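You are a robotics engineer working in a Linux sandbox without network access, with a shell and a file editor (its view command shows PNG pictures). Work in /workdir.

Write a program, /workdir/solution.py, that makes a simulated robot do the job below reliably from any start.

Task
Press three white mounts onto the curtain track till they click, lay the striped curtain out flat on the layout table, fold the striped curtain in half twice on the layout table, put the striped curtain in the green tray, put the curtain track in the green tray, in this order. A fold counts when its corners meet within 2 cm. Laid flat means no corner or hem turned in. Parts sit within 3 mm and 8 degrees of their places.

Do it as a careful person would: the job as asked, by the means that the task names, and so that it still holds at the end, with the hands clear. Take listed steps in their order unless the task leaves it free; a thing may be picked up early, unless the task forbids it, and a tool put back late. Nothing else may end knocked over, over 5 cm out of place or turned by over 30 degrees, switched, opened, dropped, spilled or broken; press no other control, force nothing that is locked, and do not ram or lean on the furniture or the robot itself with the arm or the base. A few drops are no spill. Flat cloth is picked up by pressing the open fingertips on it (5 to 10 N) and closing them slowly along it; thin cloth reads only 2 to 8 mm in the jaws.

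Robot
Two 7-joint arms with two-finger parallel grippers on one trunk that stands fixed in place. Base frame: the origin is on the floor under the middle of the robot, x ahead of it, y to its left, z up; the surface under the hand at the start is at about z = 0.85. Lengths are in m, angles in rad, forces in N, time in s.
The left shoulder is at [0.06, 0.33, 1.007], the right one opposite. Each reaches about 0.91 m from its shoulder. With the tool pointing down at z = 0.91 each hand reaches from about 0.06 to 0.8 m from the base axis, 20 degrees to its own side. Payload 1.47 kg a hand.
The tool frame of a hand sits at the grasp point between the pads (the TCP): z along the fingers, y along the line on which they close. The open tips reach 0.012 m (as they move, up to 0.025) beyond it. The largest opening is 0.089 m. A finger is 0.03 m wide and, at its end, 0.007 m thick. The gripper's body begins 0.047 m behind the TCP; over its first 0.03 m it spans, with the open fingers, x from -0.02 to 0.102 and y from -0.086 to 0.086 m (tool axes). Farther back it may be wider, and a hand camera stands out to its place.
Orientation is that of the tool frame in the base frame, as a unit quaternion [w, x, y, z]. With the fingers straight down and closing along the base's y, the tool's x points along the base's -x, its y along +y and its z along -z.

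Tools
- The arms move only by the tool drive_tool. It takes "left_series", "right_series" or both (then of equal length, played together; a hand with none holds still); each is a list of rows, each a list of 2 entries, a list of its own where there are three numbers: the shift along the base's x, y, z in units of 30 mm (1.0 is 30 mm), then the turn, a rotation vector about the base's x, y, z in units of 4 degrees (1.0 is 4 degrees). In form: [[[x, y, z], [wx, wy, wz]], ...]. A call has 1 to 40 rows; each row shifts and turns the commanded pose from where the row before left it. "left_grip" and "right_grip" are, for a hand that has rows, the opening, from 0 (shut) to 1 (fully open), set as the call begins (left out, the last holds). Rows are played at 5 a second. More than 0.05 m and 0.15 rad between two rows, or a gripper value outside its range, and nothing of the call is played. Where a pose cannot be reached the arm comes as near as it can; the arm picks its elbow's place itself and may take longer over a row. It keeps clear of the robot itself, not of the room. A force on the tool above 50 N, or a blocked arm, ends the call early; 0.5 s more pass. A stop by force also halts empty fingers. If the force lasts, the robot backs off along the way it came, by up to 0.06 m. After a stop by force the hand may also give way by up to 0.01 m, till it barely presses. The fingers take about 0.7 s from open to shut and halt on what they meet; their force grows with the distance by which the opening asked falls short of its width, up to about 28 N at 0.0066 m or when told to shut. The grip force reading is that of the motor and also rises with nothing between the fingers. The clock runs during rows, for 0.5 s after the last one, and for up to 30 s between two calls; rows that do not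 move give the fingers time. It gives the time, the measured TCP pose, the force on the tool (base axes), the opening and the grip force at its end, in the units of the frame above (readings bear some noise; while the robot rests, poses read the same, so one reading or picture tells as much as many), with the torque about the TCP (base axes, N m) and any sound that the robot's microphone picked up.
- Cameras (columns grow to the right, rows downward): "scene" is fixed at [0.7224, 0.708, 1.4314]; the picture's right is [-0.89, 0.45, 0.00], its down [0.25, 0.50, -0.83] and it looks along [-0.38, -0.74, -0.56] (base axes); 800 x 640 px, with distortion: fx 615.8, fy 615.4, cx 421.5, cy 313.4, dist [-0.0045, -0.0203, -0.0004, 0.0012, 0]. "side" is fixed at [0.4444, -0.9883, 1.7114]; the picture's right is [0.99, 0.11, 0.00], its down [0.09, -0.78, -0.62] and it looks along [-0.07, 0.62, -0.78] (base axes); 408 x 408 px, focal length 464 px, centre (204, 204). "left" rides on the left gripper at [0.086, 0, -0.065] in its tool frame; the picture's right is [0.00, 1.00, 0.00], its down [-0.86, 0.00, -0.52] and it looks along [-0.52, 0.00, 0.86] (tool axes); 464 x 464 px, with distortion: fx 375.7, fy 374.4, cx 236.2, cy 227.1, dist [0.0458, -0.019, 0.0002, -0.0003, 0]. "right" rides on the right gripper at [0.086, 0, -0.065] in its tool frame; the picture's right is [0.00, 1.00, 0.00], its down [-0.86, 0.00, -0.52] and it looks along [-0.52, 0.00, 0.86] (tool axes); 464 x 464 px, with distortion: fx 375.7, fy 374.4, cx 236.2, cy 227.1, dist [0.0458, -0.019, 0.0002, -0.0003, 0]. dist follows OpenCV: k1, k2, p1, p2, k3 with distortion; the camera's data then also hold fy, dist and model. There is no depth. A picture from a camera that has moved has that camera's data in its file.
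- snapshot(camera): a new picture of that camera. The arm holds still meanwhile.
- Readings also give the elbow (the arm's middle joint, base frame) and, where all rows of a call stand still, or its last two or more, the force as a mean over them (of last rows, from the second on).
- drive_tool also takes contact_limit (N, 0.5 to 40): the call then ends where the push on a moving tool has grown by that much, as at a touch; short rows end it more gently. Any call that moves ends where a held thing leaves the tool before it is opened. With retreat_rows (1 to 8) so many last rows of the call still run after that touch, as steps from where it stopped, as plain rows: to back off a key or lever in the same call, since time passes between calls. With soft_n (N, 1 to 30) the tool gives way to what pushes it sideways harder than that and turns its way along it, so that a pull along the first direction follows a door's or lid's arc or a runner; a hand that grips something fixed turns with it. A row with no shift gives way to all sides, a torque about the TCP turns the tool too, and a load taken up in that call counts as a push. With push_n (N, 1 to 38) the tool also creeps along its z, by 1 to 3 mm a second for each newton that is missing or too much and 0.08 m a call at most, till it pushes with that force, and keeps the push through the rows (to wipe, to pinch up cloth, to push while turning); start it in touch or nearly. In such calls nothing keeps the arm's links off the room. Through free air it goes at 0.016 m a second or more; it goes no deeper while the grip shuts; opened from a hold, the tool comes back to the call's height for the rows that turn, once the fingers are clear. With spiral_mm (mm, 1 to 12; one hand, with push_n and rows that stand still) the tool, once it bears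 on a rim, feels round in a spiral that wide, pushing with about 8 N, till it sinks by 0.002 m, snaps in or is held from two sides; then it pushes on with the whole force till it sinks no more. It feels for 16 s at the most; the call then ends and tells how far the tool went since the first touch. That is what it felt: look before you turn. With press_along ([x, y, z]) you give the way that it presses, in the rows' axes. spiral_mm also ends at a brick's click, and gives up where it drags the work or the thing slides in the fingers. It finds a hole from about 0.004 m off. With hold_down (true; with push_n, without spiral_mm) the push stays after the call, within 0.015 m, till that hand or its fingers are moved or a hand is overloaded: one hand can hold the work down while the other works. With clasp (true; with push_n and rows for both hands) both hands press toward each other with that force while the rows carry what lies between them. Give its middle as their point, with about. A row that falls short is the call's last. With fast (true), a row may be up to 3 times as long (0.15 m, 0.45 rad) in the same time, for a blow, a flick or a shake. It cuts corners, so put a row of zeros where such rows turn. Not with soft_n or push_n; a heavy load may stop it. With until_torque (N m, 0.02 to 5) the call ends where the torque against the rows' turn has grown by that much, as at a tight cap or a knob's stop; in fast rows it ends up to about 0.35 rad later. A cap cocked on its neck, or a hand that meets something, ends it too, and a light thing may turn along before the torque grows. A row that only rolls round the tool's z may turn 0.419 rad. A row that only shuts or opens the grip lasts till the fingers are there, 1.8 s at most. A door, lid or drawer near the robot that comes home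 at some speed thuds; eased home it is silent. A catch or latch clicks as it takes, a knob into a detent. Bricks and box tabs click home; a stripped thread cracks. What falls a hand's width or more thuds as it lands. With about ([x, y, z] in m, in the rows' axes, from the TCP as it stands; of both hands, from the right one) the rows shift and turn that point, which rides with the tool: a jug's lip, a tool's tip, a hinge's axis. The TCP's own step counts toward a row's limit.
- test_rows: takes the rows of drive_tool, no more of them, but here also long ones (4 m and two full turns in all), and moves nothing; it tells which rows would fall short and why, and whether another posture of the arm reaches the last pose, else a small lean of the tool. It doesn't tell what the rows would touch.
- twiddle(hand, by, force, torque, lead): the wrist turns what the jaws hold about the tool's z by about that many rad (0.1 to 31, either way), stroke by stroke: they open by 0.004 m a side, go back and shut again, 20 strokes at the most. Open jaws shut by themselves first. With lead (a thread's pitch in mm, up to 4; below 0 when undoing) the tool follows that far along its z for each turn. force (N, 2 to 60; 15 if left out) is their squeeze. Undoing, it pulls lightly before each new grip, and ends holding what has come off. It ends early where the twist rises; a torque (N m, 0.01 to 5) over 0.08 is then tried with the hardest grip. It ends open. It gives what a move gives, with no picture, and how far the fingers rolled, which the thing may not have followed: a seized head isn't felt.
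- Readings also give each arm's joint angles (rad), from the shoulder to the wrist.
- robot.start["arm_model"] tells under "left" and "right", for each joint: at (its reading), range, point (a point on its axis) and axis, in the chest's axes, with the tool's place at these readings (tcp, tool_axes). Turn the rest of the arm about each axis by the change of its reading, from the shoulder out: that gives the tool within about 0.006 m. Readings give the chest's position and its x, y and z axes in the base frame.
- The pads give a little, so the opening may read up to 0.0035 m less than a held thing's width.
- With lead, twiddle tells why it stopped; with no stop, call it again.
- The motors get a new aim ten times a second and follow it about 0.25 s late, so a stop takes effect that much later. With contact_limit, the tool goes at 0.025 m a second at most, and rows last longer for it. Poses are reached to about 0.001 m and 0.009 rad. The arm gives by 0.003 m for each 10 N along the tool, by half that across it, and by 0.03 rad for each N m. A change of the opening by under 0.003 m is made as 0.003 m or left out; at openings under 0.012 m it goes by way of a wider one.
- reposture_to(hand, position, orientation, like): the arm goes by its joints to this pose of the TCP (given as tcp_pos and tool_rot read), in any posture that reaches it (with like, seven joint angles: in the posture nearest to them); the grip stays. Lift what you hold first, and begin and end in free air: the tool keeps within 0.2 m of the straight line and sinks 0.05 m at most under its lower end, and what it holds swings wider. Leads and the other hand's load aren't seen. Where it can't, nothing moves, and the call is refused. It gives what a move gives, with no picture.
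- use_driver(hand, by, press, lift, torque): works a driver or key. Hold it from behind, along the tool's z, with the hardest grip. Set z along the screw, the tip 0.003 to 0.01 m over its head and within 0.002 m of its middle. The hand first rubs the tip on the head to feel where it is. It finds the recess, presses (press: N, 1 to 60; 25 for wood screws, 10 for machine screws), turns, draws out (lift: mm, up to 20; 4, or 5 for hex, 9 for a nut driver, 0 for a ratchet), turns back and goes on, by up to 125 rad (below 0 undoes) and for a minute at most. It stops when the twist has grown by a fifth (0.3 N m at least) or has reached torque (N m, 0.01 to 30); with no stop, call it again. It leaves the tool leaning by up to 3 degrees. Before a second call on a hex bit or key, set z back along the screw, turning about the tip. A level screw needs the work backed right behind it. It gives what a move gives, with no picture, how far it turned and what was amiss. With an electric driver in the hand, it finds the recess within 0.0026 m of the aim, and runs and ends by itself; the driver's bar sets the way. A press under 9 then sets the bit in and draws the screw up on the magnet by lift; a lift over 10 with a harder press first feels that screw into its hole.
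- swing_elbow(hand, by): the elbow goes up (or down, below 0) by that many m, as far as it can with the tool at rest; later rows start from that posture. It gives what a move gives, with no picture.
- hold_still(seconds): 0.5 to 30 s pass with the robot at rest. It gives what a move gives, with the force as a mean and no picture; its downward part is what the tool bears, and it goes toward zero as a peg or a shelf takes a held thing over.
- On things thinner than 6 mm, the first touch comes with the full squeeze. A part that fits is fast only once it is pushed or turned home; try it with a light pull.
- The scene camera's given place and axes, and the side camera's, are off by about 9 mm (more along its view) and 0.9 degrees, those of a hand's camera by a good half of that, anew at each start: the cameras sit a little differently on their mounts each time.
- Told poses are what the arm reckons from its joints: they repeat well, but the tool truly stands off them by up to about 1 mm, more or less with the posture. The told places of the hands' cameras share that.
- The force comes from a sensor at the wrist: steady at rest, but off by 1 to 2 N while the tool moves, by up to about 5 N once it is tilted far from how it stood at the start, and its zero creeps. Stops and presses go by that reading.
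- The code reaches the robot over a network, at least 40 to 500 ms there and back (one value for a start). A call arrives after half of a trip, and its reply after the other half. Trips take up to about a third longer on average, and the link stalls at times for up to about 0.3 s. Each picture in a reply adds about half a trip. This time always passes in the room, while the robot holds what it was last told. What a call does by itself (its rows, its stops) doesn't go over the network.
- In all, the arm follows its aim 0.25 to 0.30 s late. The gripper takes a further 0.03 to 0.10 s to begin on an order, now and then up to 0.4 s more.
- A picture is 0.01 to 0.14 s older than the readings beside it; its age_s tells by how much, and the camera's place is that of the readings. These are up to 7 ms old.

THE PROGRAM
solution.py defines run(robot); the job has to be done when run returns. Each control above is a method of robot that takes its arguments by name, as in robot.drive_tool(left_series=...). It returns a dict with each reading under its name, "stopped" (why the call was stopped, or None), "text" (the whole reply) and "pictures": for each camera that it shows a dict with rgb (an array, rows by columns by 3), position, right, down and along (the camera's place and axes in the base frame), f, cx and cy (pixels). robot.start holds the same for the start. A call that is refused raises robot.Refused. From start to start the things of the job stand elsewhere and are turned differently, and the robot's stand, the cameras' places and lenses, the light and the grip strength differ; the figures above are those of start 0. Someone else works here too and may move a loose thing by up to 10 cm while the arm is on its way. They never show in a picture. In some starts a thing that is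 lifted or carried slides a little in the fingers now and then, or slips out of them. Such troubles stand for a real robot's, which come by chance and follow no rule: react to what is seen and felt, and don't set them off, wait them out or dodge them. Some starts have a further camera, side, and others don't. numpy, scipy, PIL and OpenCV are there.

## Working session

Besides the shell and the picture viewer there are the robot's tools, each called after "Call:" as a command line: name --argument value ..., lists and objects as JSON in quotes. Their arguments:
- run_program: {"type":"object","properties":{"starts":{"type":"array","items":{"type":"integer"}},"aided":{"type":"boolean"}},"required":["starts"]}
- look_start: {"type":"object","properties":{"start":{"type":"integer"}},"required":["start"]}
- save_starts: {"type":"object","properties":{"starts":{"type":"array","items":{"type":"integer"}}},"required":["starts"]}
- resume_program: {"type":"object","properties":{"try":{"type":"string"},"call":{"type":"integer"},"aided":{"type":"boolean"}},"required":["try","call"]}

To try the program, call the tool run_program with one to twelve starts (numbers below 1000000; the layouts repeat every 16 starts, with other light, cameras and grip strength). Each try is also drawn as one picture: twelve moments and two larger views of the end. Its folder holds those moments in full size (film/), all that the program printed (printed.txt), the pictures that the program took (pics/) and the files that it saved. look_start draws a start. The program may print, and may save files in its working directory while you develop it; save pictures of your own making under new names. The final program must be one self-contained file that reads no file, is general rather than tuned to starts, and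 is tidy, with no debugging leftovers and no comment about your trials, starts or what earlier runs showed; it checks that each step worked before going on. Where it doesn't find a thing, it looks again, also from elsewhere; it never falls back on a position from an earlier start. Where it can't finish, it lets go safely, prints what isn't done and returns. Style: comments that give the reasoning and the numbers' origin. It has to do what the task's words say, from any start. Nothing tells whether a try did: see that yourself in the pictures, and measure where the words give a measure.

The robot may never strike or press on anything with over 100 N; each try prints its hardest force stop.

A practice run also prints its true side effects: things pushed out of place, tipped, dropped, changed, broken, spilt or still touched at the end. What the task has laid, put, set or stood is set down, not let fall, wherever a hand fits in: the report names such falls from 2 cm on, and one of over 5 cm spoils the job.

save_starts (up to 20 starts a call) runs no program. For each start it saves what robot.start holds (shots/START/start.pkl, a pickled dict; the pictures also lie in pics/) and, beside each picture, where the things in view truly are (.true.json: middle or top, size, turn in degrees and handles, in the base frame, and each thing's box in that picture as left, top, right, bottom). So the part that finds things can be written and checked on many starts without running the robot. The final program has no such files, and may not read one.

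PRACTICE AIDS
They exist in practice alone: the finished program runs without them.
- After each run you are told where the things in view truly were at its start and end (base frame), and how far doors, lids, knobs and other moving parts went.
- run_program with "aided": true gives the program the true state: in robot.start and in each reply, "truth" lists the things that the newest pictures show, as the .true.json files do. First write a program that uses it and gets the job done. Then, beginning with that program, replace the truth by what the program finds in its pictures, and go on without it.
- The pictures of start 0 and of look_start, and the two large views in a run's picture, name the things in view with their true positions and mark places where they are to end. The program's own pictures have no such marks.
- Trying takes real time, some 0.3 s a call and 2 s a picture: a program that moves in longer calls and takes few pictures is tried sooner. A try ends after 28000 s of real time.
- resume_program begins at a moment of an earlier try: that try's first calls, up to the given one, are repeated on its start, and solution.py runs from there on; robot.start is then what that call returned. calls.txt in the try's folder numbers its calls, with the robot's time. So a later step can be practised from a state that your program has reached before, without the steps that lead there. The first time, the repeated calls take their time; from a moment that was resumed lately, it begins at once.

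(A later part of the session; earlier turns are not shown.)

View /workdir/view/m.png

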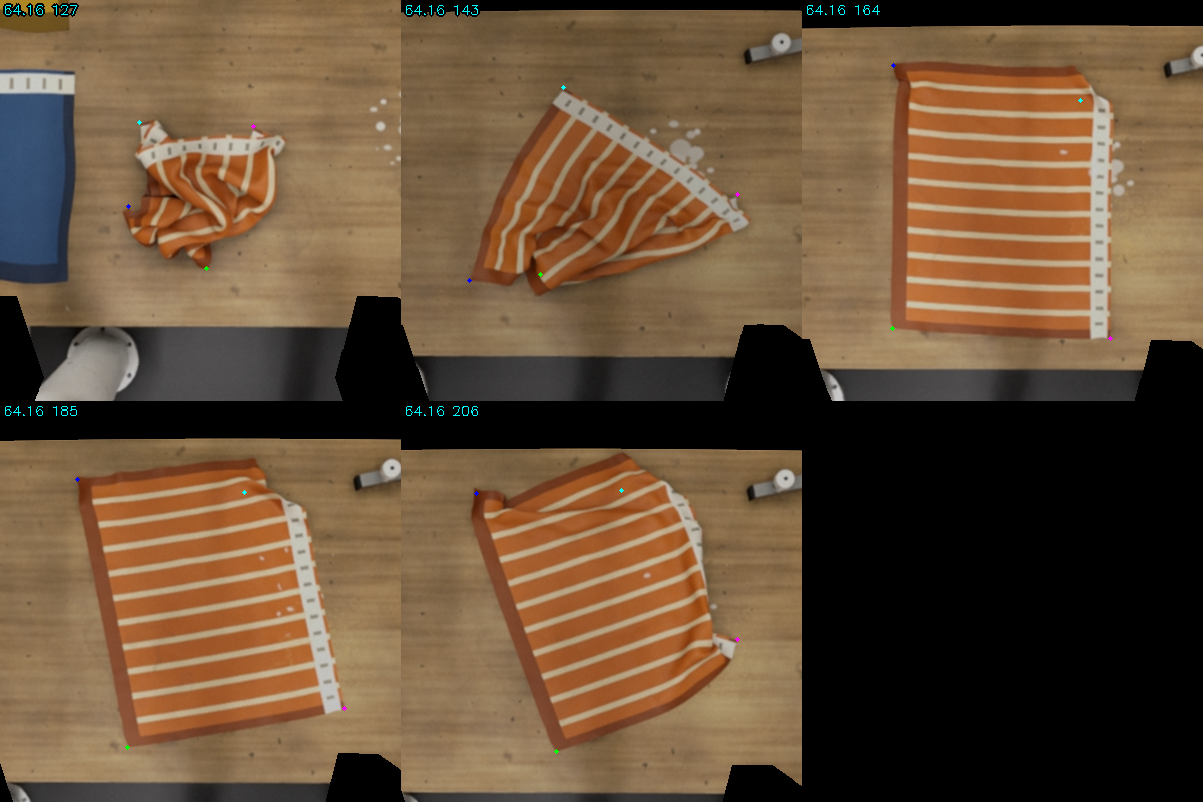

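```bash
cd /workdir; ls; wc -l prog/*.py; cat prog/10_base*.py; cat prog/80_run.py
```

```text
dev
mont.py
pics
prog
prog_058
prog_060
prog_063
runs
shots
solution.py
src
start0
summ.py
tools.py
view
  154 prog/10_base.py
  190 prog/20_pictures.py
  253 prog/30_parts.py
  194 prog/40_cloth.py
  154 prog/50_arms.py
  370 prog/60_track.py
  367 prog/70_curtain.py
   14 prog/80_run.py
 1696 total
"""Fit three mounts to a curtain track, lay out and fold a curtain, and put both in the tray.

All looking is done with the two hand cameras, which are first calibrated on the grain of the
table. Every step is a loop of look, act, look again, so whatever slips or is moved is simply
found anew. Sizes of things were measured in the pictures; those of the robot are from its data.
"""
import math
from dataclasses import dataclass, replace
from itertools import permutations, product

import cv2
import numpy as np
from scipy.optimize import least_squares
from scipy.spatial.transform import Rotation

PI = math.pi
HANDS = ('left', 'right')
SIDE = {'left': 1, 'right': -1}
OTHER = {'left': 'right', 'right': 'left'}
SHOULDER = {'left': np.array([0.06, 0.33, 1.007]), 'right': np.array([0.06, -0.33, 1.007])}
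OPEN = 0.089                        # widest opening of the jaws
TIP = 0.025                         # fingertips beyond the TCP with the jaws nearly shut
FINGER = 0.03                       # width of a finger
TABLE = 0.85

MOUNT_HEIGHT, MOUNT_HEAD, MOUNT_NECK = 0.022, 0.026, 0.017
ON_SIDE = 1.27                      # tilt of a mount that rests on the rims of head and foot
TRACK_LENGTH, TRACK_WIDTH, TRACK_TOP = 0.312, 0.018, TABLE + 0.012
STUD_PITCH, STUD_HEIGHT, STUD_WIDTH = 0.115, 0.008, 0.0055
CLOTH_LONG, CLOTH_SHORT = 0.40, 0.32    # the white tape runs along a long edge
STRIPE_PITCH = 0.0373                   # ten stripes, set evenly about the middle
TRAY_SIZE, TRAY_RIM, TRAY_FLOOR = (0.37, 0.28), TABLE + 0.035, TABLE + 0.004


class GiveUp(Exception):
    """A step could not be done, even after trying again."""


# ---------------------------------------------------------------------------------- geometry

def wrap(angle):
    return (angle + PI) % (2 * PI) - PI


def unit(angle):
    return np.array([math.cos(angle), math.sin(angle)])


def heading(v):
    return math.atan2(v[1], v[0])


def norm(v):
    return np.linalg.norm(v, axis=-1)


def normal(v):
    """The level vector turned a quarter turn to the left."""
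    return np.array([-v[1], v[0]])


def grid(xs, ys):
    return [np.array([x, y]) for x in xs for y in ys]


def at_height(xy, z):
    xy = np.asarray(xy, float)[..., :2]
    return np.concatenate([xy, np.full(xy.shape[:-1] + (1,), z)], -1)


@dataclass
class Pose:
    """A tool pose. At yaw 0 the fingers point down and the camera is on the robot's side; the
    tool is then tilted so that the fingers point along `lean`, whose length is the angle."""
    p: np.ndarray
    yaw: float
    lean: np.ndarray = (0.0, 0.0)

    def __post_init__(self):
        self.p, self.lean = np.array(self.p, float), np.array(self.lean, float)

    def axes(self):
        tilt = Rotation.from_rotvec([self.lean[1], -self.lean[0], 0])
        return (tilt * Rotation.from_rotvec([0, 0, self.yaw])).as_matrix() @ np.diag([-1., 1., -1.])

    def toward(self, other, t):
        return Pose(self.p + t * (other.p - self.p), self.yaw + t * (other.yaw - self.yaw),
                    self.lean + t * (other.lean - self.lean))

    def at(self, p):
        return replace(self, p=p)

    def z(self, z):
        return self.at(at_height(self.p, z))

    def shifted(self, xy):
        return self.at(self.p + at_height(xy, 0))

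    def up(self, dz):
        return self.z(self.p[2] + dz)

    def drawn_back(self, distance):
        """Moved back along the fingers."""
        return self.at(self.p - distance * self.axes()[:, 2])


def azimuth(hand, p):
    return heading(np.asarray(p)[:2] - SHOULDER[hand][:2])


def legal(hand, pose):
    """The same pose with its yaw in the one turn that the last joint allows. That turn begins
    at the arm's azimuth; crossing its end would swing the elbow down onto the table."""
    start = azimuth(hand, pose.p)
    return replace(pose, yaw=start + SIDE[hand] * ((SIDE[hand] * (pose.yaw - start)) % (2 * PI)))


def yaw_room(hand, pose):
    """How far the last joint is from its limit, in rad."""
    return abs(wrap(pose.yaw - azimuth(hand, pose.p)))


def reach_room(hand, pose):
    """Reach to spare, in m. By the arm model the wrist centre lies 0.247 behind the TCP and
    0.076 toward the shoulder, and gets at most 0.649 from the shoulder."""
    along = pose.axes()[:, 2]
    wrist = pose.p - 0.247 * along - SHOULDER[hand]
    outward = wrist - along * (wrist @ along)
    return 0.649 - norm(wrist - 0.076 * outward / norm(outward))


def pitched(point, yaw, pitch, depth):
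    """The pose, tilted about the closing line, that has `point` that deep beyond the TCP."""
    return Pose(point, yaw, pitch * unit(yaw)).drawn_back(depth)


def tilted(pose, lean):
    """The pose given that lean about its fingertips."""
    return replace(pose.drawn_back(-TIP), lean=lean).drawn_back(TIP)


def within_reach(hand, pose):
    """The pose with its fingers pointing just so far outward that the arm gets there."""
    for slant in np.arange(0, 0.6, 0.05):
        reaching = tilted(pose, slant * unit(azimuth(hand, pose.p)))
        if reach_room(hand, reaching) > 0.012:
            break
    return reaching


def feasible(hand, *poses):
    return all(reach_room(hand, p) > 0.008 and yaw_room(hand, p) > 0.45 for p in poses)


# ---------------------------------------------------------------------------------- the job

def run(robot):
    arms = Arms(robot)
    try:
        arms.calibrate()
        track = TrackWork(arms)
        curtain = CurtainWork(arms, track.park_track())
        place = curtain.into_tray(curtain.fold_twice(curtain.lay_flat()))
        track.into_tray(place)
        print('Done.')
    except GiveUp as trouble:
        print(f'Not done: {trouble}.')
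    arms.travel({})
```

```bash
cd /workdir; cat prog/70_curtain.py
```

```text
# ---------------------------------------------------------------------------------- the curtain

PINCH_Z = TABLE + 0.029     # the fingertips are just above flat cloth
OPENING, SQUARE, STEER, TOW = (0.04, 0.04), 0.5, 0.12, 0.028


@dataclass
class Pinch:
    """Where the jaws end up. The inner finger stays put while the outer one comes in from the
    side `outward` and gathers an arch of cloth; with no such side both fingers move."""
    pose: Pose
    outward: np.ndarray = (0.0, 0.0)
    opening: float = 0.04
    # For a pinch at one end of an edge:
    along: np.ndarray = None        # the direction in which that edge leaves its corner
    inward: np.ndarray = None       # and that of the other edge
    corner: np.ndarray = None

    @staticmethod
    def across(corner, k, deep):
        """Across a corner, for its edge k: from the bare table, or deep with both fingers on the cloth."""
        along, inward = corner.edges[k], corner.edges[1 - k]
        outward = -(along + inward) / norm(along + inward)
        return Pinch(Pose(at_height(corner.xy - (0.058 if deep else 0.034) * outward, PINCH_Z), heading(normal(outward))),
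                     outward, 0.04, along, inward, corner.xy)

    @staticmethod
    def astride(end, along, aside, opening):
        """Astride a line that is to become a crease, that far from its end."""
        return Pinch(Pose(at_height(end + aside * along, PINCH_Z), heading(along)),
                     np.zeros(2), opening, along, normal(along), end)

    def inset(self):
        """How far the jaws are from the corner: along the edge, and into the cloth."""
        return np.linalg.solve(np.array([self.along, self.inward]).T, self.pose.p[:2] - self.corner)

    def slant(self):
        """The angle between the jaws and the edge."""
        return math.asin(min(abs(self.outward @ self.along), 1))

    def opened(self, gap):
        return self.pose.shifted(np.multiply(self.outward, gap / 2))


@dataclass
class Edge:
    """An edge of the curtain as two hands carry it."""
    middle: np.ndarray      # between the two TCPs
    direction: float        # from the right hand to the left
    gap: float
    trail: float            # 1: the cloth lies to the left of that direction, -1: right, 0: hangs

    def moved(self, ahead, height, trail):
        """Shifted to the right of its direction, which as a rule is away from the robot, with the
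        fingertips that high."""
        return replace(self, trail=trail, middle=at_height(
            self.middle[:2] - ahead * normal(unit(self.direction)), TABLE + TIP + height))


@dataclass
class Hold:
    """A way for the two hands to take an edge by its corners."""
    pinches: dict
    turns: dict         # half turns by which each hand differs from having its camera outside
    length: float       # of the edge
    drop: float         # of the cloth, from that edge to the opposite one
    cost: float

    def insets(self):
        return np.array([self.pinches[hand].inset() for hand in HANDS])

    def free(self):
        """The length of cloth that hangs from the jaws."""
        return self.drop - self.insets()[:, 1].mean()

    def gap(self):
        return norm(self.pinches['left'].pose.p - self.pinches['right'].pose.p)

    def pose(self, hand, edge):
        """The jaws are parallel to cloth that hangs, and turn back to their slant as it trails."""
        side, pinch, across = SIDE[hand], self.pinches[hand], unit(edge.direction)
        deeper, swing = pinch.inset()[1] - self.insets()[:, 1].mean(), edge.trail * PI / 2
        offset = at_height(side * edge.gap / 2 * across + deeper * math.sin(swing) * normal(across), -deeper * math.cos(swing))
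        return within_reach(hand, Pose(edge.middle + offset, edge.direction + PI * (side > 0)
                                       + side * edge.trail * pinch.slant() + PI * self.turns[hand]))

    def through(self, *edges):
        return {hand: [self.pose(hand, edge) for edge in edges] for hand in HANDS}


def holds(pinches, length, drop, cost=0.0):
    """The ways in which both arms can take these two pinches and then hold them side by side."""
    for pair in (dict(zip(HANDS, pinches)), dict(zip(HANDS, pinches[::-1]))):
        turn = wrap(PI / 2 - heading(pair['left'].corner - pair['right'].corner))
        taken, turns = {}, {}
        for hand, pinch in pair.items():
            # The edge has to end up running straight across to the other hand.
            hanging = Pose([0.3, 0.14 * SIDE[hand], 0.9], PI / 2 + PI * (hand == 'left'))
            change = wrap(2 * (heading(pinch.along) - pinch.pose.yaw)) / 2 + turn \
                + wrap(-SIDE[hand] * PI / 2 - heading(pinch.along) - turn)
            for extra in (PI, 0):
                start = legal(hand, replace(pinch.pose, yaw=pinch.pose.yaw + extra))
                count = round((start.yaw + change - hanging.yaw) / PI)
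                end = replace(hanging, yaw=hanging.yaw + PI * count)
                if feasible(hand, start, replace(pinch, pose=start).opened(pinch.opening), end) \
                        and abs(legal(hand, end).yaw - end.yaw) < 1 and (hand not in turns or count % 2 == 0):
                    taken[hand], turns[hand] = replace(pinch, pose=start), count
        if len(turns) == 2 and abs(turn) < 1.9:
            yield Hold(taken, turns, length, drop, cost + 0.2 * abs(turn))


class CurtainWork:
    """Laying out, folding and stowing the striped curtain."""

    def __init__(self, arms, table):
        self.arms, self.table = arms, table
        self.near = table.plan.xy[table.to_curtain == 0].mean(0)
        self.handled = False

    def look(self):
        """The curtain from above, with the hands clear of it."""
        for attempt in range(4):
            hand = 'left' if self.near[1] > -0.12 else 'right'
            self.arms.travel({hand: overhead((np.clip(self.near[0] - 0.08, 0.32, 0.46), self.near[1]), 1.33)})
            pictures = [self.arms.look(hand)]
            if not self.handled:    # the surveys do not always reach the table's edge
                self.table.edge = min(self.table.edge, Table(pictures).edge)
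            cloth = Cloth(pictures, self.near, self.table)
            if not cloth.found:
                cloth = Cloth(self.arms.survey(attempt), (0.5, 0), self.table)
            if cloth.found:
                self.near = cloth.centre
                if cloth.whole or attempt:
                    return cloth
        raise GiveUp('the curtain is nowhere to be seen')

    # -- handling cloth

    def holding(self, hands):
        return all(0.0007 < self.arms.width(hand) < 0.02 for hand in hands)

    def work_jaws(self, pinches, shares, force):
        """Open or shut the jaws in steps, pressing on the table, with the inner fingers at rest."""
        for share in shares:
            gap = share * max(pinch.opening for pinch in pinches.values())
            self.arms.move({hand: pinch.opened(gap).z(self.arms.pose(hand).p[2]) for hand, pinch in pinches.items()},
                           gap, push_n=force)

    def pinch(self, pinches, first=7):
        """Take the cloth. A hand that gets none tries again, deeper in and with more force,
        while the other holds on, for every pinch leaves a crease."""
        arms, todo = self.arms, pinches
        for hand, pinch in pinches.items():
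            pinch.pose = legal(hand, pinch.pose)
        for attempt, force in enumerate((first, 10, 10)):
            opening = max(pinch.opening for pinch in todo.values())
            poses = {hand: pinch.opened(opening) for hand, pinch in todo.items()}
            if attempt:
                arms.move({hand: pose.up(0.03) for hand, pose in poses.items()}, opening, rest=1)
            elif not arms.travel({hand: pose.z(0.945) for hand, pose in poses.items()}, opening):
                return False
            arms.move(poses, step=0.03)
            arms.stay(todo, rest=2, push_n=force)
            self.work_jaws(todo, (0.75, 0.5, 0.25, 0), force)
            arms.move({hand: arms.pose(hand).up(0.008) for hand in todo}, rest=2)
            todo = {hand: pinch for hand, pinch in todo.items() if not self.holding([hand])}
            if not todo:
                self.handled = True
                return True
            arms.move({hand: arms.pose(hand).up(0.03) for hand in todo})
            for pinch in todo.values():
                pinch.pose, pinch.opening = pinch.opened(-0.012), pinch.opening + 0.008
        self.release(pinches)
        return False

    def release(self, hands):
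        """Open wide, so that the arch in the jaws can spread, and lift the hands away."""
        self.arms.stay(hands, 0.06)
        self.arms.rise()

    def spread(self, hold, edge):
        """Undo the pinches: press on the cloth, and let the outer fingers stroke the arches flat."""
        arms, pinches = self.arms, {}
        for hand in HANDS:
            pose = hold.pose(hand, edge).z(PINCH_Z)
            closing = normal(unit(pose.yaw))
            pinches[hand] = Pinch(pose, -closing * np.sign(edge.trail * normal(unit(edge.direction)) @ closing),
                                  hold.pinches[hand].opening / 2 + 0.04)
        arms.move({hand: pinch.pose for hand, pinch in pinches.items()})
        arms.stay(HANDS, rest=2, push_n=4)
        self.work_jaws(pinches, (0.33, 0.67, 1), 4)
        arms.rise()

    def lead(self, paths, **options):
        """Move the held cloth; if it slips from a hand, lower it and let go."""
        self.arms.move(paths, step=0.03, **options)
        if self.holding(paths):
            return True
        self.arms.move({hand: self.arms.pose(hand).at([0.5, self.arms.pose(hand).p[1], PINCH_Z + 0.02]) for hand in paths})
        self.release(paths)
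        return False

    def hang(self, hold, y, gap):
        """Lift the held cloth till it hangs free, just beyond the table's near edge."""
        top = Edge(np.array([self.table.edge, y, 0]), PI / 2, gap, 0).moved(-0.045, hold.free() + 0.03, 0)
        if hold.free() < 0.25:
            paths = {hand: [self.arms.pose(hand).z(top.middle[2])] for hand in HANDS}
        else:   # the arms get that high only near the robot
            paths = {hand: [self.arms.pose(hand).z(0.95), hold.pose(hand, top.moved(0.11, hold.free() - 0.03, 0))]
                     for hand in HANDS}
        self.near = np.array([self.table.edge + 0.2, y])
        return top if self.lead({hand: paths[hand] + [hold.pose(hand, top)] for hand in HANDS}, rest=2) else None

    def comb(self, hold, top, path):
        """Let the cloth's end down past the table's edge and draw it along the path. Set down on
        the top, a hem that curls the wrong way would turn under; the edge combs it out."""
        return self.lead(hold.through(top, top.moved(0, hold.free() - 0.04, 0))) and self.lead(hold.through(*path))

    # -- laying out

    def drag(self, cloth):
        """Draw the heap out by the right end of its tape, which frees the two left corners."""
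        ends = cloth.tape_ends()
        start = ends[0] if ends else cloth.centre
        # The two corners come to lie 0.17 m nearer and 0.13 m farther than the hand.
        goal = max(grid([self.table.edge + 0.21], np.arange(-0.24, -0.165, 0.01)),
                   key=lambda xy: min(self.table.room(xy[None]), 0.06) - 0.1 * xy[1]
                   + min(reach_room('left', Pose(at_height(xy, CLEAR), 0)), 0.01))
        if start[1] < -0.1:
            start, goal = ends[1] if ends else start, np.array([0.5, 0.3])
        if self.pinch({'left': Pinch(Pose(at_height(start, PINCH_Z), PI / 2), opening=0.035)}):
            here = self.arms.pose('left')
            if self.lead({'left': [here.z(0.905), here.at(at_height(goal, 0.905))]}):
                self.release(['left'])

    def pull_aside(self, track):
        """Move the heap by 8 cm, to where there is most room."""
        cloth = self.look()
        shift = max(ring(0, 0.08), key=lambda shift: min(self.table.room(cloth.outline + shift),
                                                         track.distance(cloth.outline + shift).min()))
        if self.pinch({'left': Pinch(Pose(at_height(cloth.centre, PINCH_Z), PI))}):
            lifted = self.arms.pose('left').z(CLEAR)
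            if self.lead({'left': [lifted, lifted.shifted(shift).z(0.92)]}):
                self.release(['left'])

    @staticmethod
    def lay_holds(cloth):
        """Ways to lift the curtain by an edge; a straight, short edge is the best."""
        for a, b, doubt in cloth.edges():
            short = a.taped != b.taped
            length, drop = (CLOTH_SHORT, CLOTH_LONG) if short else (CLOTH_LONG, CLOTH_SHORT)
            if norm(b.xy - a.xy) < length + 0.025:
                pinches = [Pinch.across(a, 0, short or not a.clear), Pinch.across(b, 1, not (short and b.clear))]
                for hold in holds(pinches, length, drop, doubt + (not short)):
                    if hold.pinches['right'].corner is a.xy:    # else the edge would be turned over
                        yield hold

    def lay(self, hold):
        """Draw the curtain over the table's edge and out, so that it trails flat behind."""
        arms, full = self.arms, hold.length - hold.insets()[:, 0].sum()
        top = self.pinch(hold.pinches) and self.hang(hold, 0, max(min(hold.gap(), full) - 0.012, 0.2))
        if top:
            arms.move(hold.through(replace(top, gap=full + 0.02)), contact_limit=3)
            top.gap = (arms.pose('left').p - arms.pose('right').p)[1] - 0.004
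            end = top.moved(0.1 + hold.free(), 0.014, 1)
            if self.comb(hold, top, [end.moved(-0.24, 0.07, 0.5), end]):
                self.spread(hold, end)

    # -- folding

    @staticmethod
    def fold_holds(cloth, folds):
        """Ways to take the curtain by the line that halves its long sides."""
        box = cloth.quadrangle()[0]
        a, b, c, d = np.roll(box, int(norm(box[1] - box[0]) < norm(box[2] - box[1])), 0)
        long, short = (b - a + c - d) / 2, (c + d - a - b) / 2
        middle, along = box.mean(0), normal(long) / norm(long)
        if folds == 0:      # a pucker near one end would mislead the outline, but not the stripes
            right, left = (cloth.between_stripes(middle + way * 0.36 * short, long / norm(long)) for way in (-1, 1))
            middle, along = (left + right) / 2, unit(heading(SQUARE * along + (1 - SQUARE) * (left - right) / norm(left - right)))
        length = short @ along
        # With a camera between them the hands have to be 0.175 apart.
        aside = min((length - 0.175) / 2, 0.018)
        pinches = [Pinch.astride(middle - way * length / 2 * along, way * along, aside, OPENING[folds]) for way in (1, -1)]
        return [hold for hold in holds(pinches, length, norm(long) / 2 - 0.02) if hold.turns['left'] == 0 or not folds]

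    def fold(self, hold, y, turn):
        """Lift the curtain by its middle, so that the halves hang side by side, and draw it out
        flat again. No finger comes near the corners, so they lie as they hung. On the way it is
        steered to the right by `turn`."""
        arms, free = self.arms, hold.free()
        top = self.pinch(hold.pinches) and self.hang(hold, y, hold.gap())
        if not top:
            return
        path = [top.moved(0.05, free - 0.04, 0)]
        step = 0.047 if turn else (free + 0.07) / 7
        for k, height in enumerate(np.linspace(free - 0.04, 0.014, 8)[1:]):
            bend = turn / 12 * (k < 6)
            ahead = replace(path[-1], direction=path[-1].direction - bend).moved(step, height, 0)
            path.append(replace(ahead, direction=ahead.direction - bend))
        if self.comb(hold, top, path):
            arms.stay(HANDS, 0.025)
            arms.rise()
            self.near = path[-1].moved(-free / 2, 0, 0).middle[:2]

    def fold_twice(self):
        """Lay the curtain flat and fold it; returns it as it then lies, and whether that is right."""
        cloth = self.lay_flat()
        for folds, (y, turn) in enumerate(((0, 0), (STEER, PI / 2) if STEER else (0.04, 0))):
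            for _ in range(2):      # a pinch that takes nothing leaves it as it was
                ways = self.fold_holds(cloth, folds)
                if ways:
                    self.fold(min(ways, key=lambda hold: hold.cost), y, turn)
                cloth = self.look()
                if cloth.flaw(folds) > 0.02:
                    break
            if not self.well_folded(cloth, folds + 1):
                return cloth, False
        return cloth, True

    # -- stowing

    def tray(self):
        for attempt in range(3):
            pictures = look_at_tray(self.arms) + (self.arms.survey(attempt) if attempt else [])
            tray = find_tray(pictures, (0.46, -0.48))
            if tray:
                return tray
        raise GiveUp('the tray is nowhere to be seen')

    def tow(self, cloth, tray):
        """Draw the packet by the middle of its second crease over the rim and into the tray.
        It stays low and under tension all the way; if it hung, its layers would part."""
        box = cloth.quadrangle()[0]
        sides = [(box[k - 1], box[k]) for k in range(4) if norm(box[k] - box[k - 1]) > norm(box[k - 1] - box[k - 2])]
        a, b = max(sides, key=lambda side: sum(side) @ (1, -1))
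        inward = normal(b - a) / norm(b - a)
        if not self.pinch({'right': Pinch(Pose(at_height((a + b) / 2 + TOW * inward, PINCH_Z), heading(a - b)), -inward, TOW + 0.016)}):
            return
        start = self.arms.pose('right')
        way = 0.4 * norm(start.p[:2] - tray.across(0.14))
        # A Bezier curve that sets out square to the crease and comes in square to the tray's side.
        knots = np.array([start.p[:2], start.p[:2] - way * inward, tray.across(0.14 + way), tray.across(0.14)])
        points = [np.array([(1 - t) ** 3, 3 * t * (1 - t) ** 2, 3 * t * t * (1 - t), t ** 3]) @ knots
                  for t in np.linspace(0, 1, 12)[1:]] + [tray.across(v) for v in np.linspace(0.11, -0.085, 8)]
        path, tail = [], start.p[:2] + 0.1 * inward
        for xy in points:
            # The packet follows like a trailer, and the jaws turn with it.
            tail = xy + 0.1 * (tail - xy) / norm(tail - xy)
            height = np.interp((xy - tray.centre) @ normal(unit(tray.angle)),
                               [-0.085, 0.03, 0.1, 0.17, 0.24], [0.02, 0.055, 0.085, 0.085, 0.02])
            path.append(Pose(at_height(xy, TABLE + TIP + height), start.yaw + wrap(heading(tail - xy) - heading(inward))))
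        if self.lead({'right': path[:6]}) and self.lead({'right': path[6:16]}) and self.lead({'right': path[16:]}):
            self.release(['right'])
        self.near = self.arms.pose('right').p[:2] + (0, 0.08)

    def stow(self, cloth):
        """Bring the packet into the tray; returns it as it then lies, and whether it is in."""
        for _ in range(3):
            tray = self.tray()
            self.tow(cloth, tray)
            cloth = self.look()
            if self.tray().holds(cloth.outline):
                return cloth, True
            if cloth.flaw(2) > 0.035:
                break
        return cloth, False
```

```bash
cd /workdir; cat dev/var18.py; cat dev/wrap.py; cat dev/build.sh
```

```text
# crease-lift folds, tow; real track stage first
class Late(Exception): pass
def close(self, cloth, z):
    self.arms.travel({'left': overhead((cloth.centre[0] - 0.03, cloth.centre[1]), z)}); self.arms.look('left')
def gaps(name):
    t = [t for t in PROXY.truth or [] if t['name'] == 'striped curtain']
    if t:
        c = np.array(t[0]['own_corners']); g = [int(1000 * norm(c[i] - c[j])) for i in range(4) for j in range(i) if norm(c[i] - c[j]) < 0.12]
        print(f'{name} {g}', end='; '); return g
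def well_folded(self, cloth, folds):
    log('> checked', folds); close(self, cloth, 1.15 if folds == 1 else 1.07)
    log('FOLD', folds, gaps(f'F{folds}'))
    return cloth.flaw(folds) < 0.05
CurtainWork.well_folded = well_folded
_call = Arms.call
def call(self, *a, **k):
    if PROXY.clock > LIMIT: raise Late()
    return _call(self, *a, **k)
Arms.call = call
LIMIT = 300
def lay_flat(self):
    lays = 0
    for attempt in range(5):
        cloth = self.look()
        if lays: print('flaw %.3f' % cloth.flaw(), end='; ')
        if cloth.flaw() < (0.016 if lays < 2 else 0.025) and any(self.fold_holds(cloth, 0)): return cloth
        ways = list(self.lay_holds(cloth))
        if not self.handled: self.drag(cloth)
        elif ways and lays < 3: self.lay(min(ways, key=lambda hold: hold.cost)); lays += 1
        elif lays < 3: self.drag(cloth)
        else: break
    raise GiveUp('not flat')
CurtainWork.lay_flat = lay_flat

TRIALS = [(0.04, 7, 0, 0, 4), (0.04, 12, 0, 0, 4), (0.05, 12, 0, 0, 4), (0.04, 7, 1, 0, 4), (0.04, 7, 0, 0.3, 4), (0.06, 7, 0, 0, 4),
          (0.04, 4.5, 0, 0, 4), (0.046, 7, 0, 0, 4), (0.04, 7, 0, 0, 1), (0.05, 7, 0, 0.3, 4), (0.034, 12, 0, 0, 4), (0.052, 7, 1, 0, 4)]
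def corners_now():
    t = [t for t in PROXY.truth or [] if t['name'] == 'striped curtain']
    return (np.array(t[0]['own_corners'])[:, :2] * 1000).round().astype(int).tolist() if t else None
def trial(self, base, opening, force, sided, dyaw, steps, keep=False):
    arms = self.arms
    ps = {}
    for h, p in base.items():
        out = normal(unit(p.pose.yaw)) * np.sign(normal(unit(p.pose.yaw))[1]) * sided
        ps[h] = Pinch(replace(p.pose, yaw=p.pose.yaw + dyaw * SIDE[h]).shifted(-out * opening / 2), out, opening)
    arms.move({h: p.opened(opening).up(0.02) for h, p in ps.items()}, opening, rest=1)
    arms.move({h: p.opened(opening) for h, p in ps.items()}, step=0.03)
    arms.stay(HANDS, rest=2, push_n=force)
    self.work_jaws(ps, np.linspace(1, 0, steps + 1)[1:], force)
    arms.move({h: arms.pose(h).up(0.008) for h in HANDS}, rest=2)
    w = [[round(arms.width(h) * 1000, 1) for h in HANDS]]
    if max(w[0]) > 6:
        box = [h for h in HANDS if arms.width(h) > 0.006]
        arms.move({h: ps[h].pose for h in box}); arms.stay(box, rest=2, push_n=force)
        if START % 2: arms.stay(box, 0.016, push_n=force); arms.stay(box, 0, rest=2, push_n=force)
        else:
            arms.move({h: [replace(arms.pose(h), yaw=arms.pose(h).yaw + d) for d in (0.3, -0.3, 0)] for h in box})
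        arms.move({h: arms.pose(h).up(0.008) for h in box}, rest=2)
        w.append([round(arms.width(h) * 1000, 1) for h in HANDS])
    log('TRIAL', (opening, force, sided, dyaw, steps), w, corners_now())
    if keep and 2.6 < w[-1][1] < 5 and 1 < w[-1][0]: return True
    arms.move({h: p.pose for h, p in ps.items()}); arms.stay(HANDS, rest=2, push_n=force)
    self.work_jaws(ps, (0.5, 1), force)
    arms.move({h: arms.pose(h).up(0.02) for h in HANDS})
    log('UNDONE', corners_now())
_pinch = CurtainWork.pinch
def pinch(self, pinches, first=7):
    if not getattr(self, 'second', 0) or len(pinches) < 2: return _pinch(self, pinches, first)
    self.second = 0
    for h, p in pinches.items(): p.pose = legal(h, p.pose)
    self.arms.travel({h: p.pose.z(0.945) for h, p in pinches.items()}, 0.04)
    for k in range(11): trial(self, pinches, *TRIALS[(k + K) % 12])
    for k in (0, 1, 7, 4):
        if trial(self, pinches, *TRIALS[k], keep=True): return True
    raise GiveUp('no pinch')
CurtainWork.pinch = pinch
def well_folded(self, cloth, folds):
    self.second = folds == 1
    log('> checked', folds); close(self, cloth, 1.15 if folds == 1 else 1.07)
    log('FOLD', folds, gaps(f'F{folds}'))
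    return cloth.flaw(folds) < 0.05
CurtainWork.well_folded = well_folded
STARTS = [3, 7, 13, 14, 16, 17, 18, 20, 22, 24, 25, 26]
def run(robot):
    global OPENING, SQUARE, STEER, TOW, LIMIT, K
    K = STARTS.index(START)
    OPENING, SQUARE, STEER, TOW = ((0.04, 0.046, 0.035)[K % 3], 0.04), (0, 0.4)[K % 2], (0.12, 0)[K // 2 % 2], 0.024
    print(OPENING, SQUARE, STEER, end=' ')
    arms = Arms(robot); arms.calibrate(); work = TrackWork(arms)
    try:
        curtain = CurtainWork(arms, work.park_track()); print('parked at %d;' % PROXY.clock, end=' '); LIMIT = PROXY.clock + 420
        d = dict(curtain.table.__dict__); d['plan'] = dict(d['plan'].__dict__)
        import pickle; pickle.dump((arms.errors, d), open('state.pkl', 'wb'))
        cloth, ok = curtain.fold_twice(); print('t%d' % PROXY.clock, end='; ')
        if ok:
            cloth, ok = curtain.stow(cloth); gaps('tray'); print(ok, 't%d' % PROXY.clock)
    except GiveUp as t: print('Not done', t)
    except Late: return print('late')


# ======================= DEV WRAPPER (not part of the final program)
import os, time, traceback, builtins, functools
_LOG = open('log.txt', 'w')
START = int(os.getcwd().split('start')[-1]) if 'start' in os.getcwd() else 0
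def log(*a):
    _LOG.write(' '.join(str(x) for x in a) + '\n'); _LOG.flush()
np.set_printoptions(precision=4, suppress=True, legacy='1.25')
class _Proxy:
    def __init__(s, r): s.r = r; s.start = r.start; s.Refused = r.Refused; s.n = 0; s.clock = r.start.get('clock', 0); s.truth = r.start.get('truth')
    def __getattr__(s, name):
        def f(**kw):
            t = time.time(); r = getattr(s.r, name)(**kw); s.n += 1
            opts = {k: (round(v, 2) if isinstance(v, float) else v) for k, v in kw.items() if not k.endswith('series') and k not in ('position', 'orientation', 'like')}
            rows = [f'{k[0]}{len(v)}' for k, v in kw.items() if k.endswith('series')]
            extra = [l[:150] for l in r['text'].split('\n') if not l.startswith(('left', 'right', 'chest', 'clock', 'taken', 'stopped'))]
            line = f'[{s.n} {name[:5]} {" ".join(rows)} {opts} t={r.get("clock", s.clock):.0f} real {time.time() - t:.0f}] {(r["stopped"] or "")[:90]} {" ".join(extra)}'
            s.clock = r.get('clock', s.clock)
            if 'left_tcp_pos' in r:
                for h in HANDS:
                    if r[h + '_tcp_pos'][2] < 0.96 or r[h + '_grip_force'] > 5 or r['stopped']:
                        line += f' | {h[0]} {r[h + "_tcp_pos"]} F{r[h + "_contact_force"]} w{r[h + "_grip_width"]} gf{r[h + "_grip_force"]}'
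            log(line)
            if 'left_elbow' in r and name != 'snapshot': log('   J', *[f"{h[0]} {np.round(r[h + '_joint angles'], 1).tolist()} e{np.round(r[h + '_elbow'], 2).tolist()}" for h in HANDS])
            if r.get('truth'):
                s.truth = r['truth']
                for t in r['truth']:
                    if t['name'] == 'striped curtain': log('   T curtain', t['own_corners'], 'top', t['top_z'], 'open', t['lies_open'])
                log('   T', *[f"{t['name'][-5:]} {t['centre']} y{t.get('yaw')} t{t.get('tilt')};" for t in r['truth'] if t['name'] in ('track mount', 'curtain track')])
            return r
        return f
def _trace(cls, *names):
    for name in names:
        def deco(fn, name=name):
            @functools.wraps(fn)
            def g(*a, **k):
                log('>', name, *[x for x in a[1:] if isinstance(x, (str, int, float, Pose, Track))]); r = fn(*a, **k)
                if isinstance(r, (bool, Track, np.ndarray, tuple)) or cls is None: log('<', name, r)
                if isinstance(r, Scene): log('< scene', r.track, 'loose', [(m.head[:2].round(4).tolist(), *([] if m.upright() else [m.axis.round(2).tolist()])) for m in r.loose], 'bare', r.bare, 'edge', r.table.edge)
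                if isinstance(r, Cloth):
                    q = r.quadrangle(); log('< cloth', 'flaw %.3f' % r.flaw(), 'rag %.3f' % q[1], 'box', q[0].round(3).tolist(), 'corners', [(c.xy.round(3).tolist(), int(c.taped), int(c.clear)) for c in r.corners()])
                return r
            return g
        if cls is None: globals()[name] = deco(globals()[name])
        elif hasattr(cls, name): setattr(cls, name, deco(getattr(cls, name)))
def resumed(robot, name):
    import pickle
    errors, d = pickle.load(open(f'/workdir/runs/{name}/state.pkl', 'rb'))
    table = Table.__new__(Table); table.__dict__.update(d); table.plan = Plan.__new__(Plan); table.plan.__dict__.update(d['plan'])
    arms = Arms(robot); arms.errors = errors; arms.clicks = 3
    if 'left_tcp_pos' not in arms.readings: arms.call('hold_still', seconds=0.5)
    return arms, table
def counter():
    n = int(open('/workdir/dev/counter').read()); open('/workdir/dev/counter', 'w').write(str(n + 1)); return n
def see(arms, text=''):
    arms.call('snapshot', camera='scene')
    for t in arms.readings.get('truth') or []:
        if t['name'] == 'striped curtain': 
            c = np.array(t['own_corners']); print(text, (c * 1000).round().astype(int).tolist(), t['top_z'], t['lies_open'], 'gaps', [int(1000 * norm(c[i] - c[j])) for i in range(4) for j in range(i) if norm(c[i] - c[j]) < 0.1]); return c
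#VARIANTS
_trace(TrackWork, 'survey', 'move_track', 'take', 'fit_one', 'stand_mount', 'seat', 'press', 'press_all', 'into_tray', 'right_mount')
_trace(CurtainWork, 'look', 'pinch', 'drag', 'lay', 'fold', 'spread', 'tow', 'shake_out', 'pull_aside', 'lay_flat', 'unfold')
_trace(None, 'find_stud', 'find_held_mount', 'find_tray')
_run = run
def run(robot):
    global PROXY
    PROXY = _Proxy(robot)
    try: _run(PROXY)
    except Exception: log(traceback.format_exc()); print(traceback.format_exc()[-300:])
    log('END cpu', time.process_time())
#!/bin/bash
# usage: build.sh [variant file]
cd /workdir
python3 - "$1" <<'PY'
import sys, glob
s = ''.join(open(f).read() for f in sorted(glob.glob('prog/*.py')))
w = open('dev/wrap.py').read().replace('#VARIANTS', open(sys.argv[1]).read() if sys.argv[1] else '')
open('solution.py', 'w').write(s + w)
compile(s + w, 'solution.py', 'exec')
PY
python3 -m pyflakes solution.py 2>/dev/null | head
```

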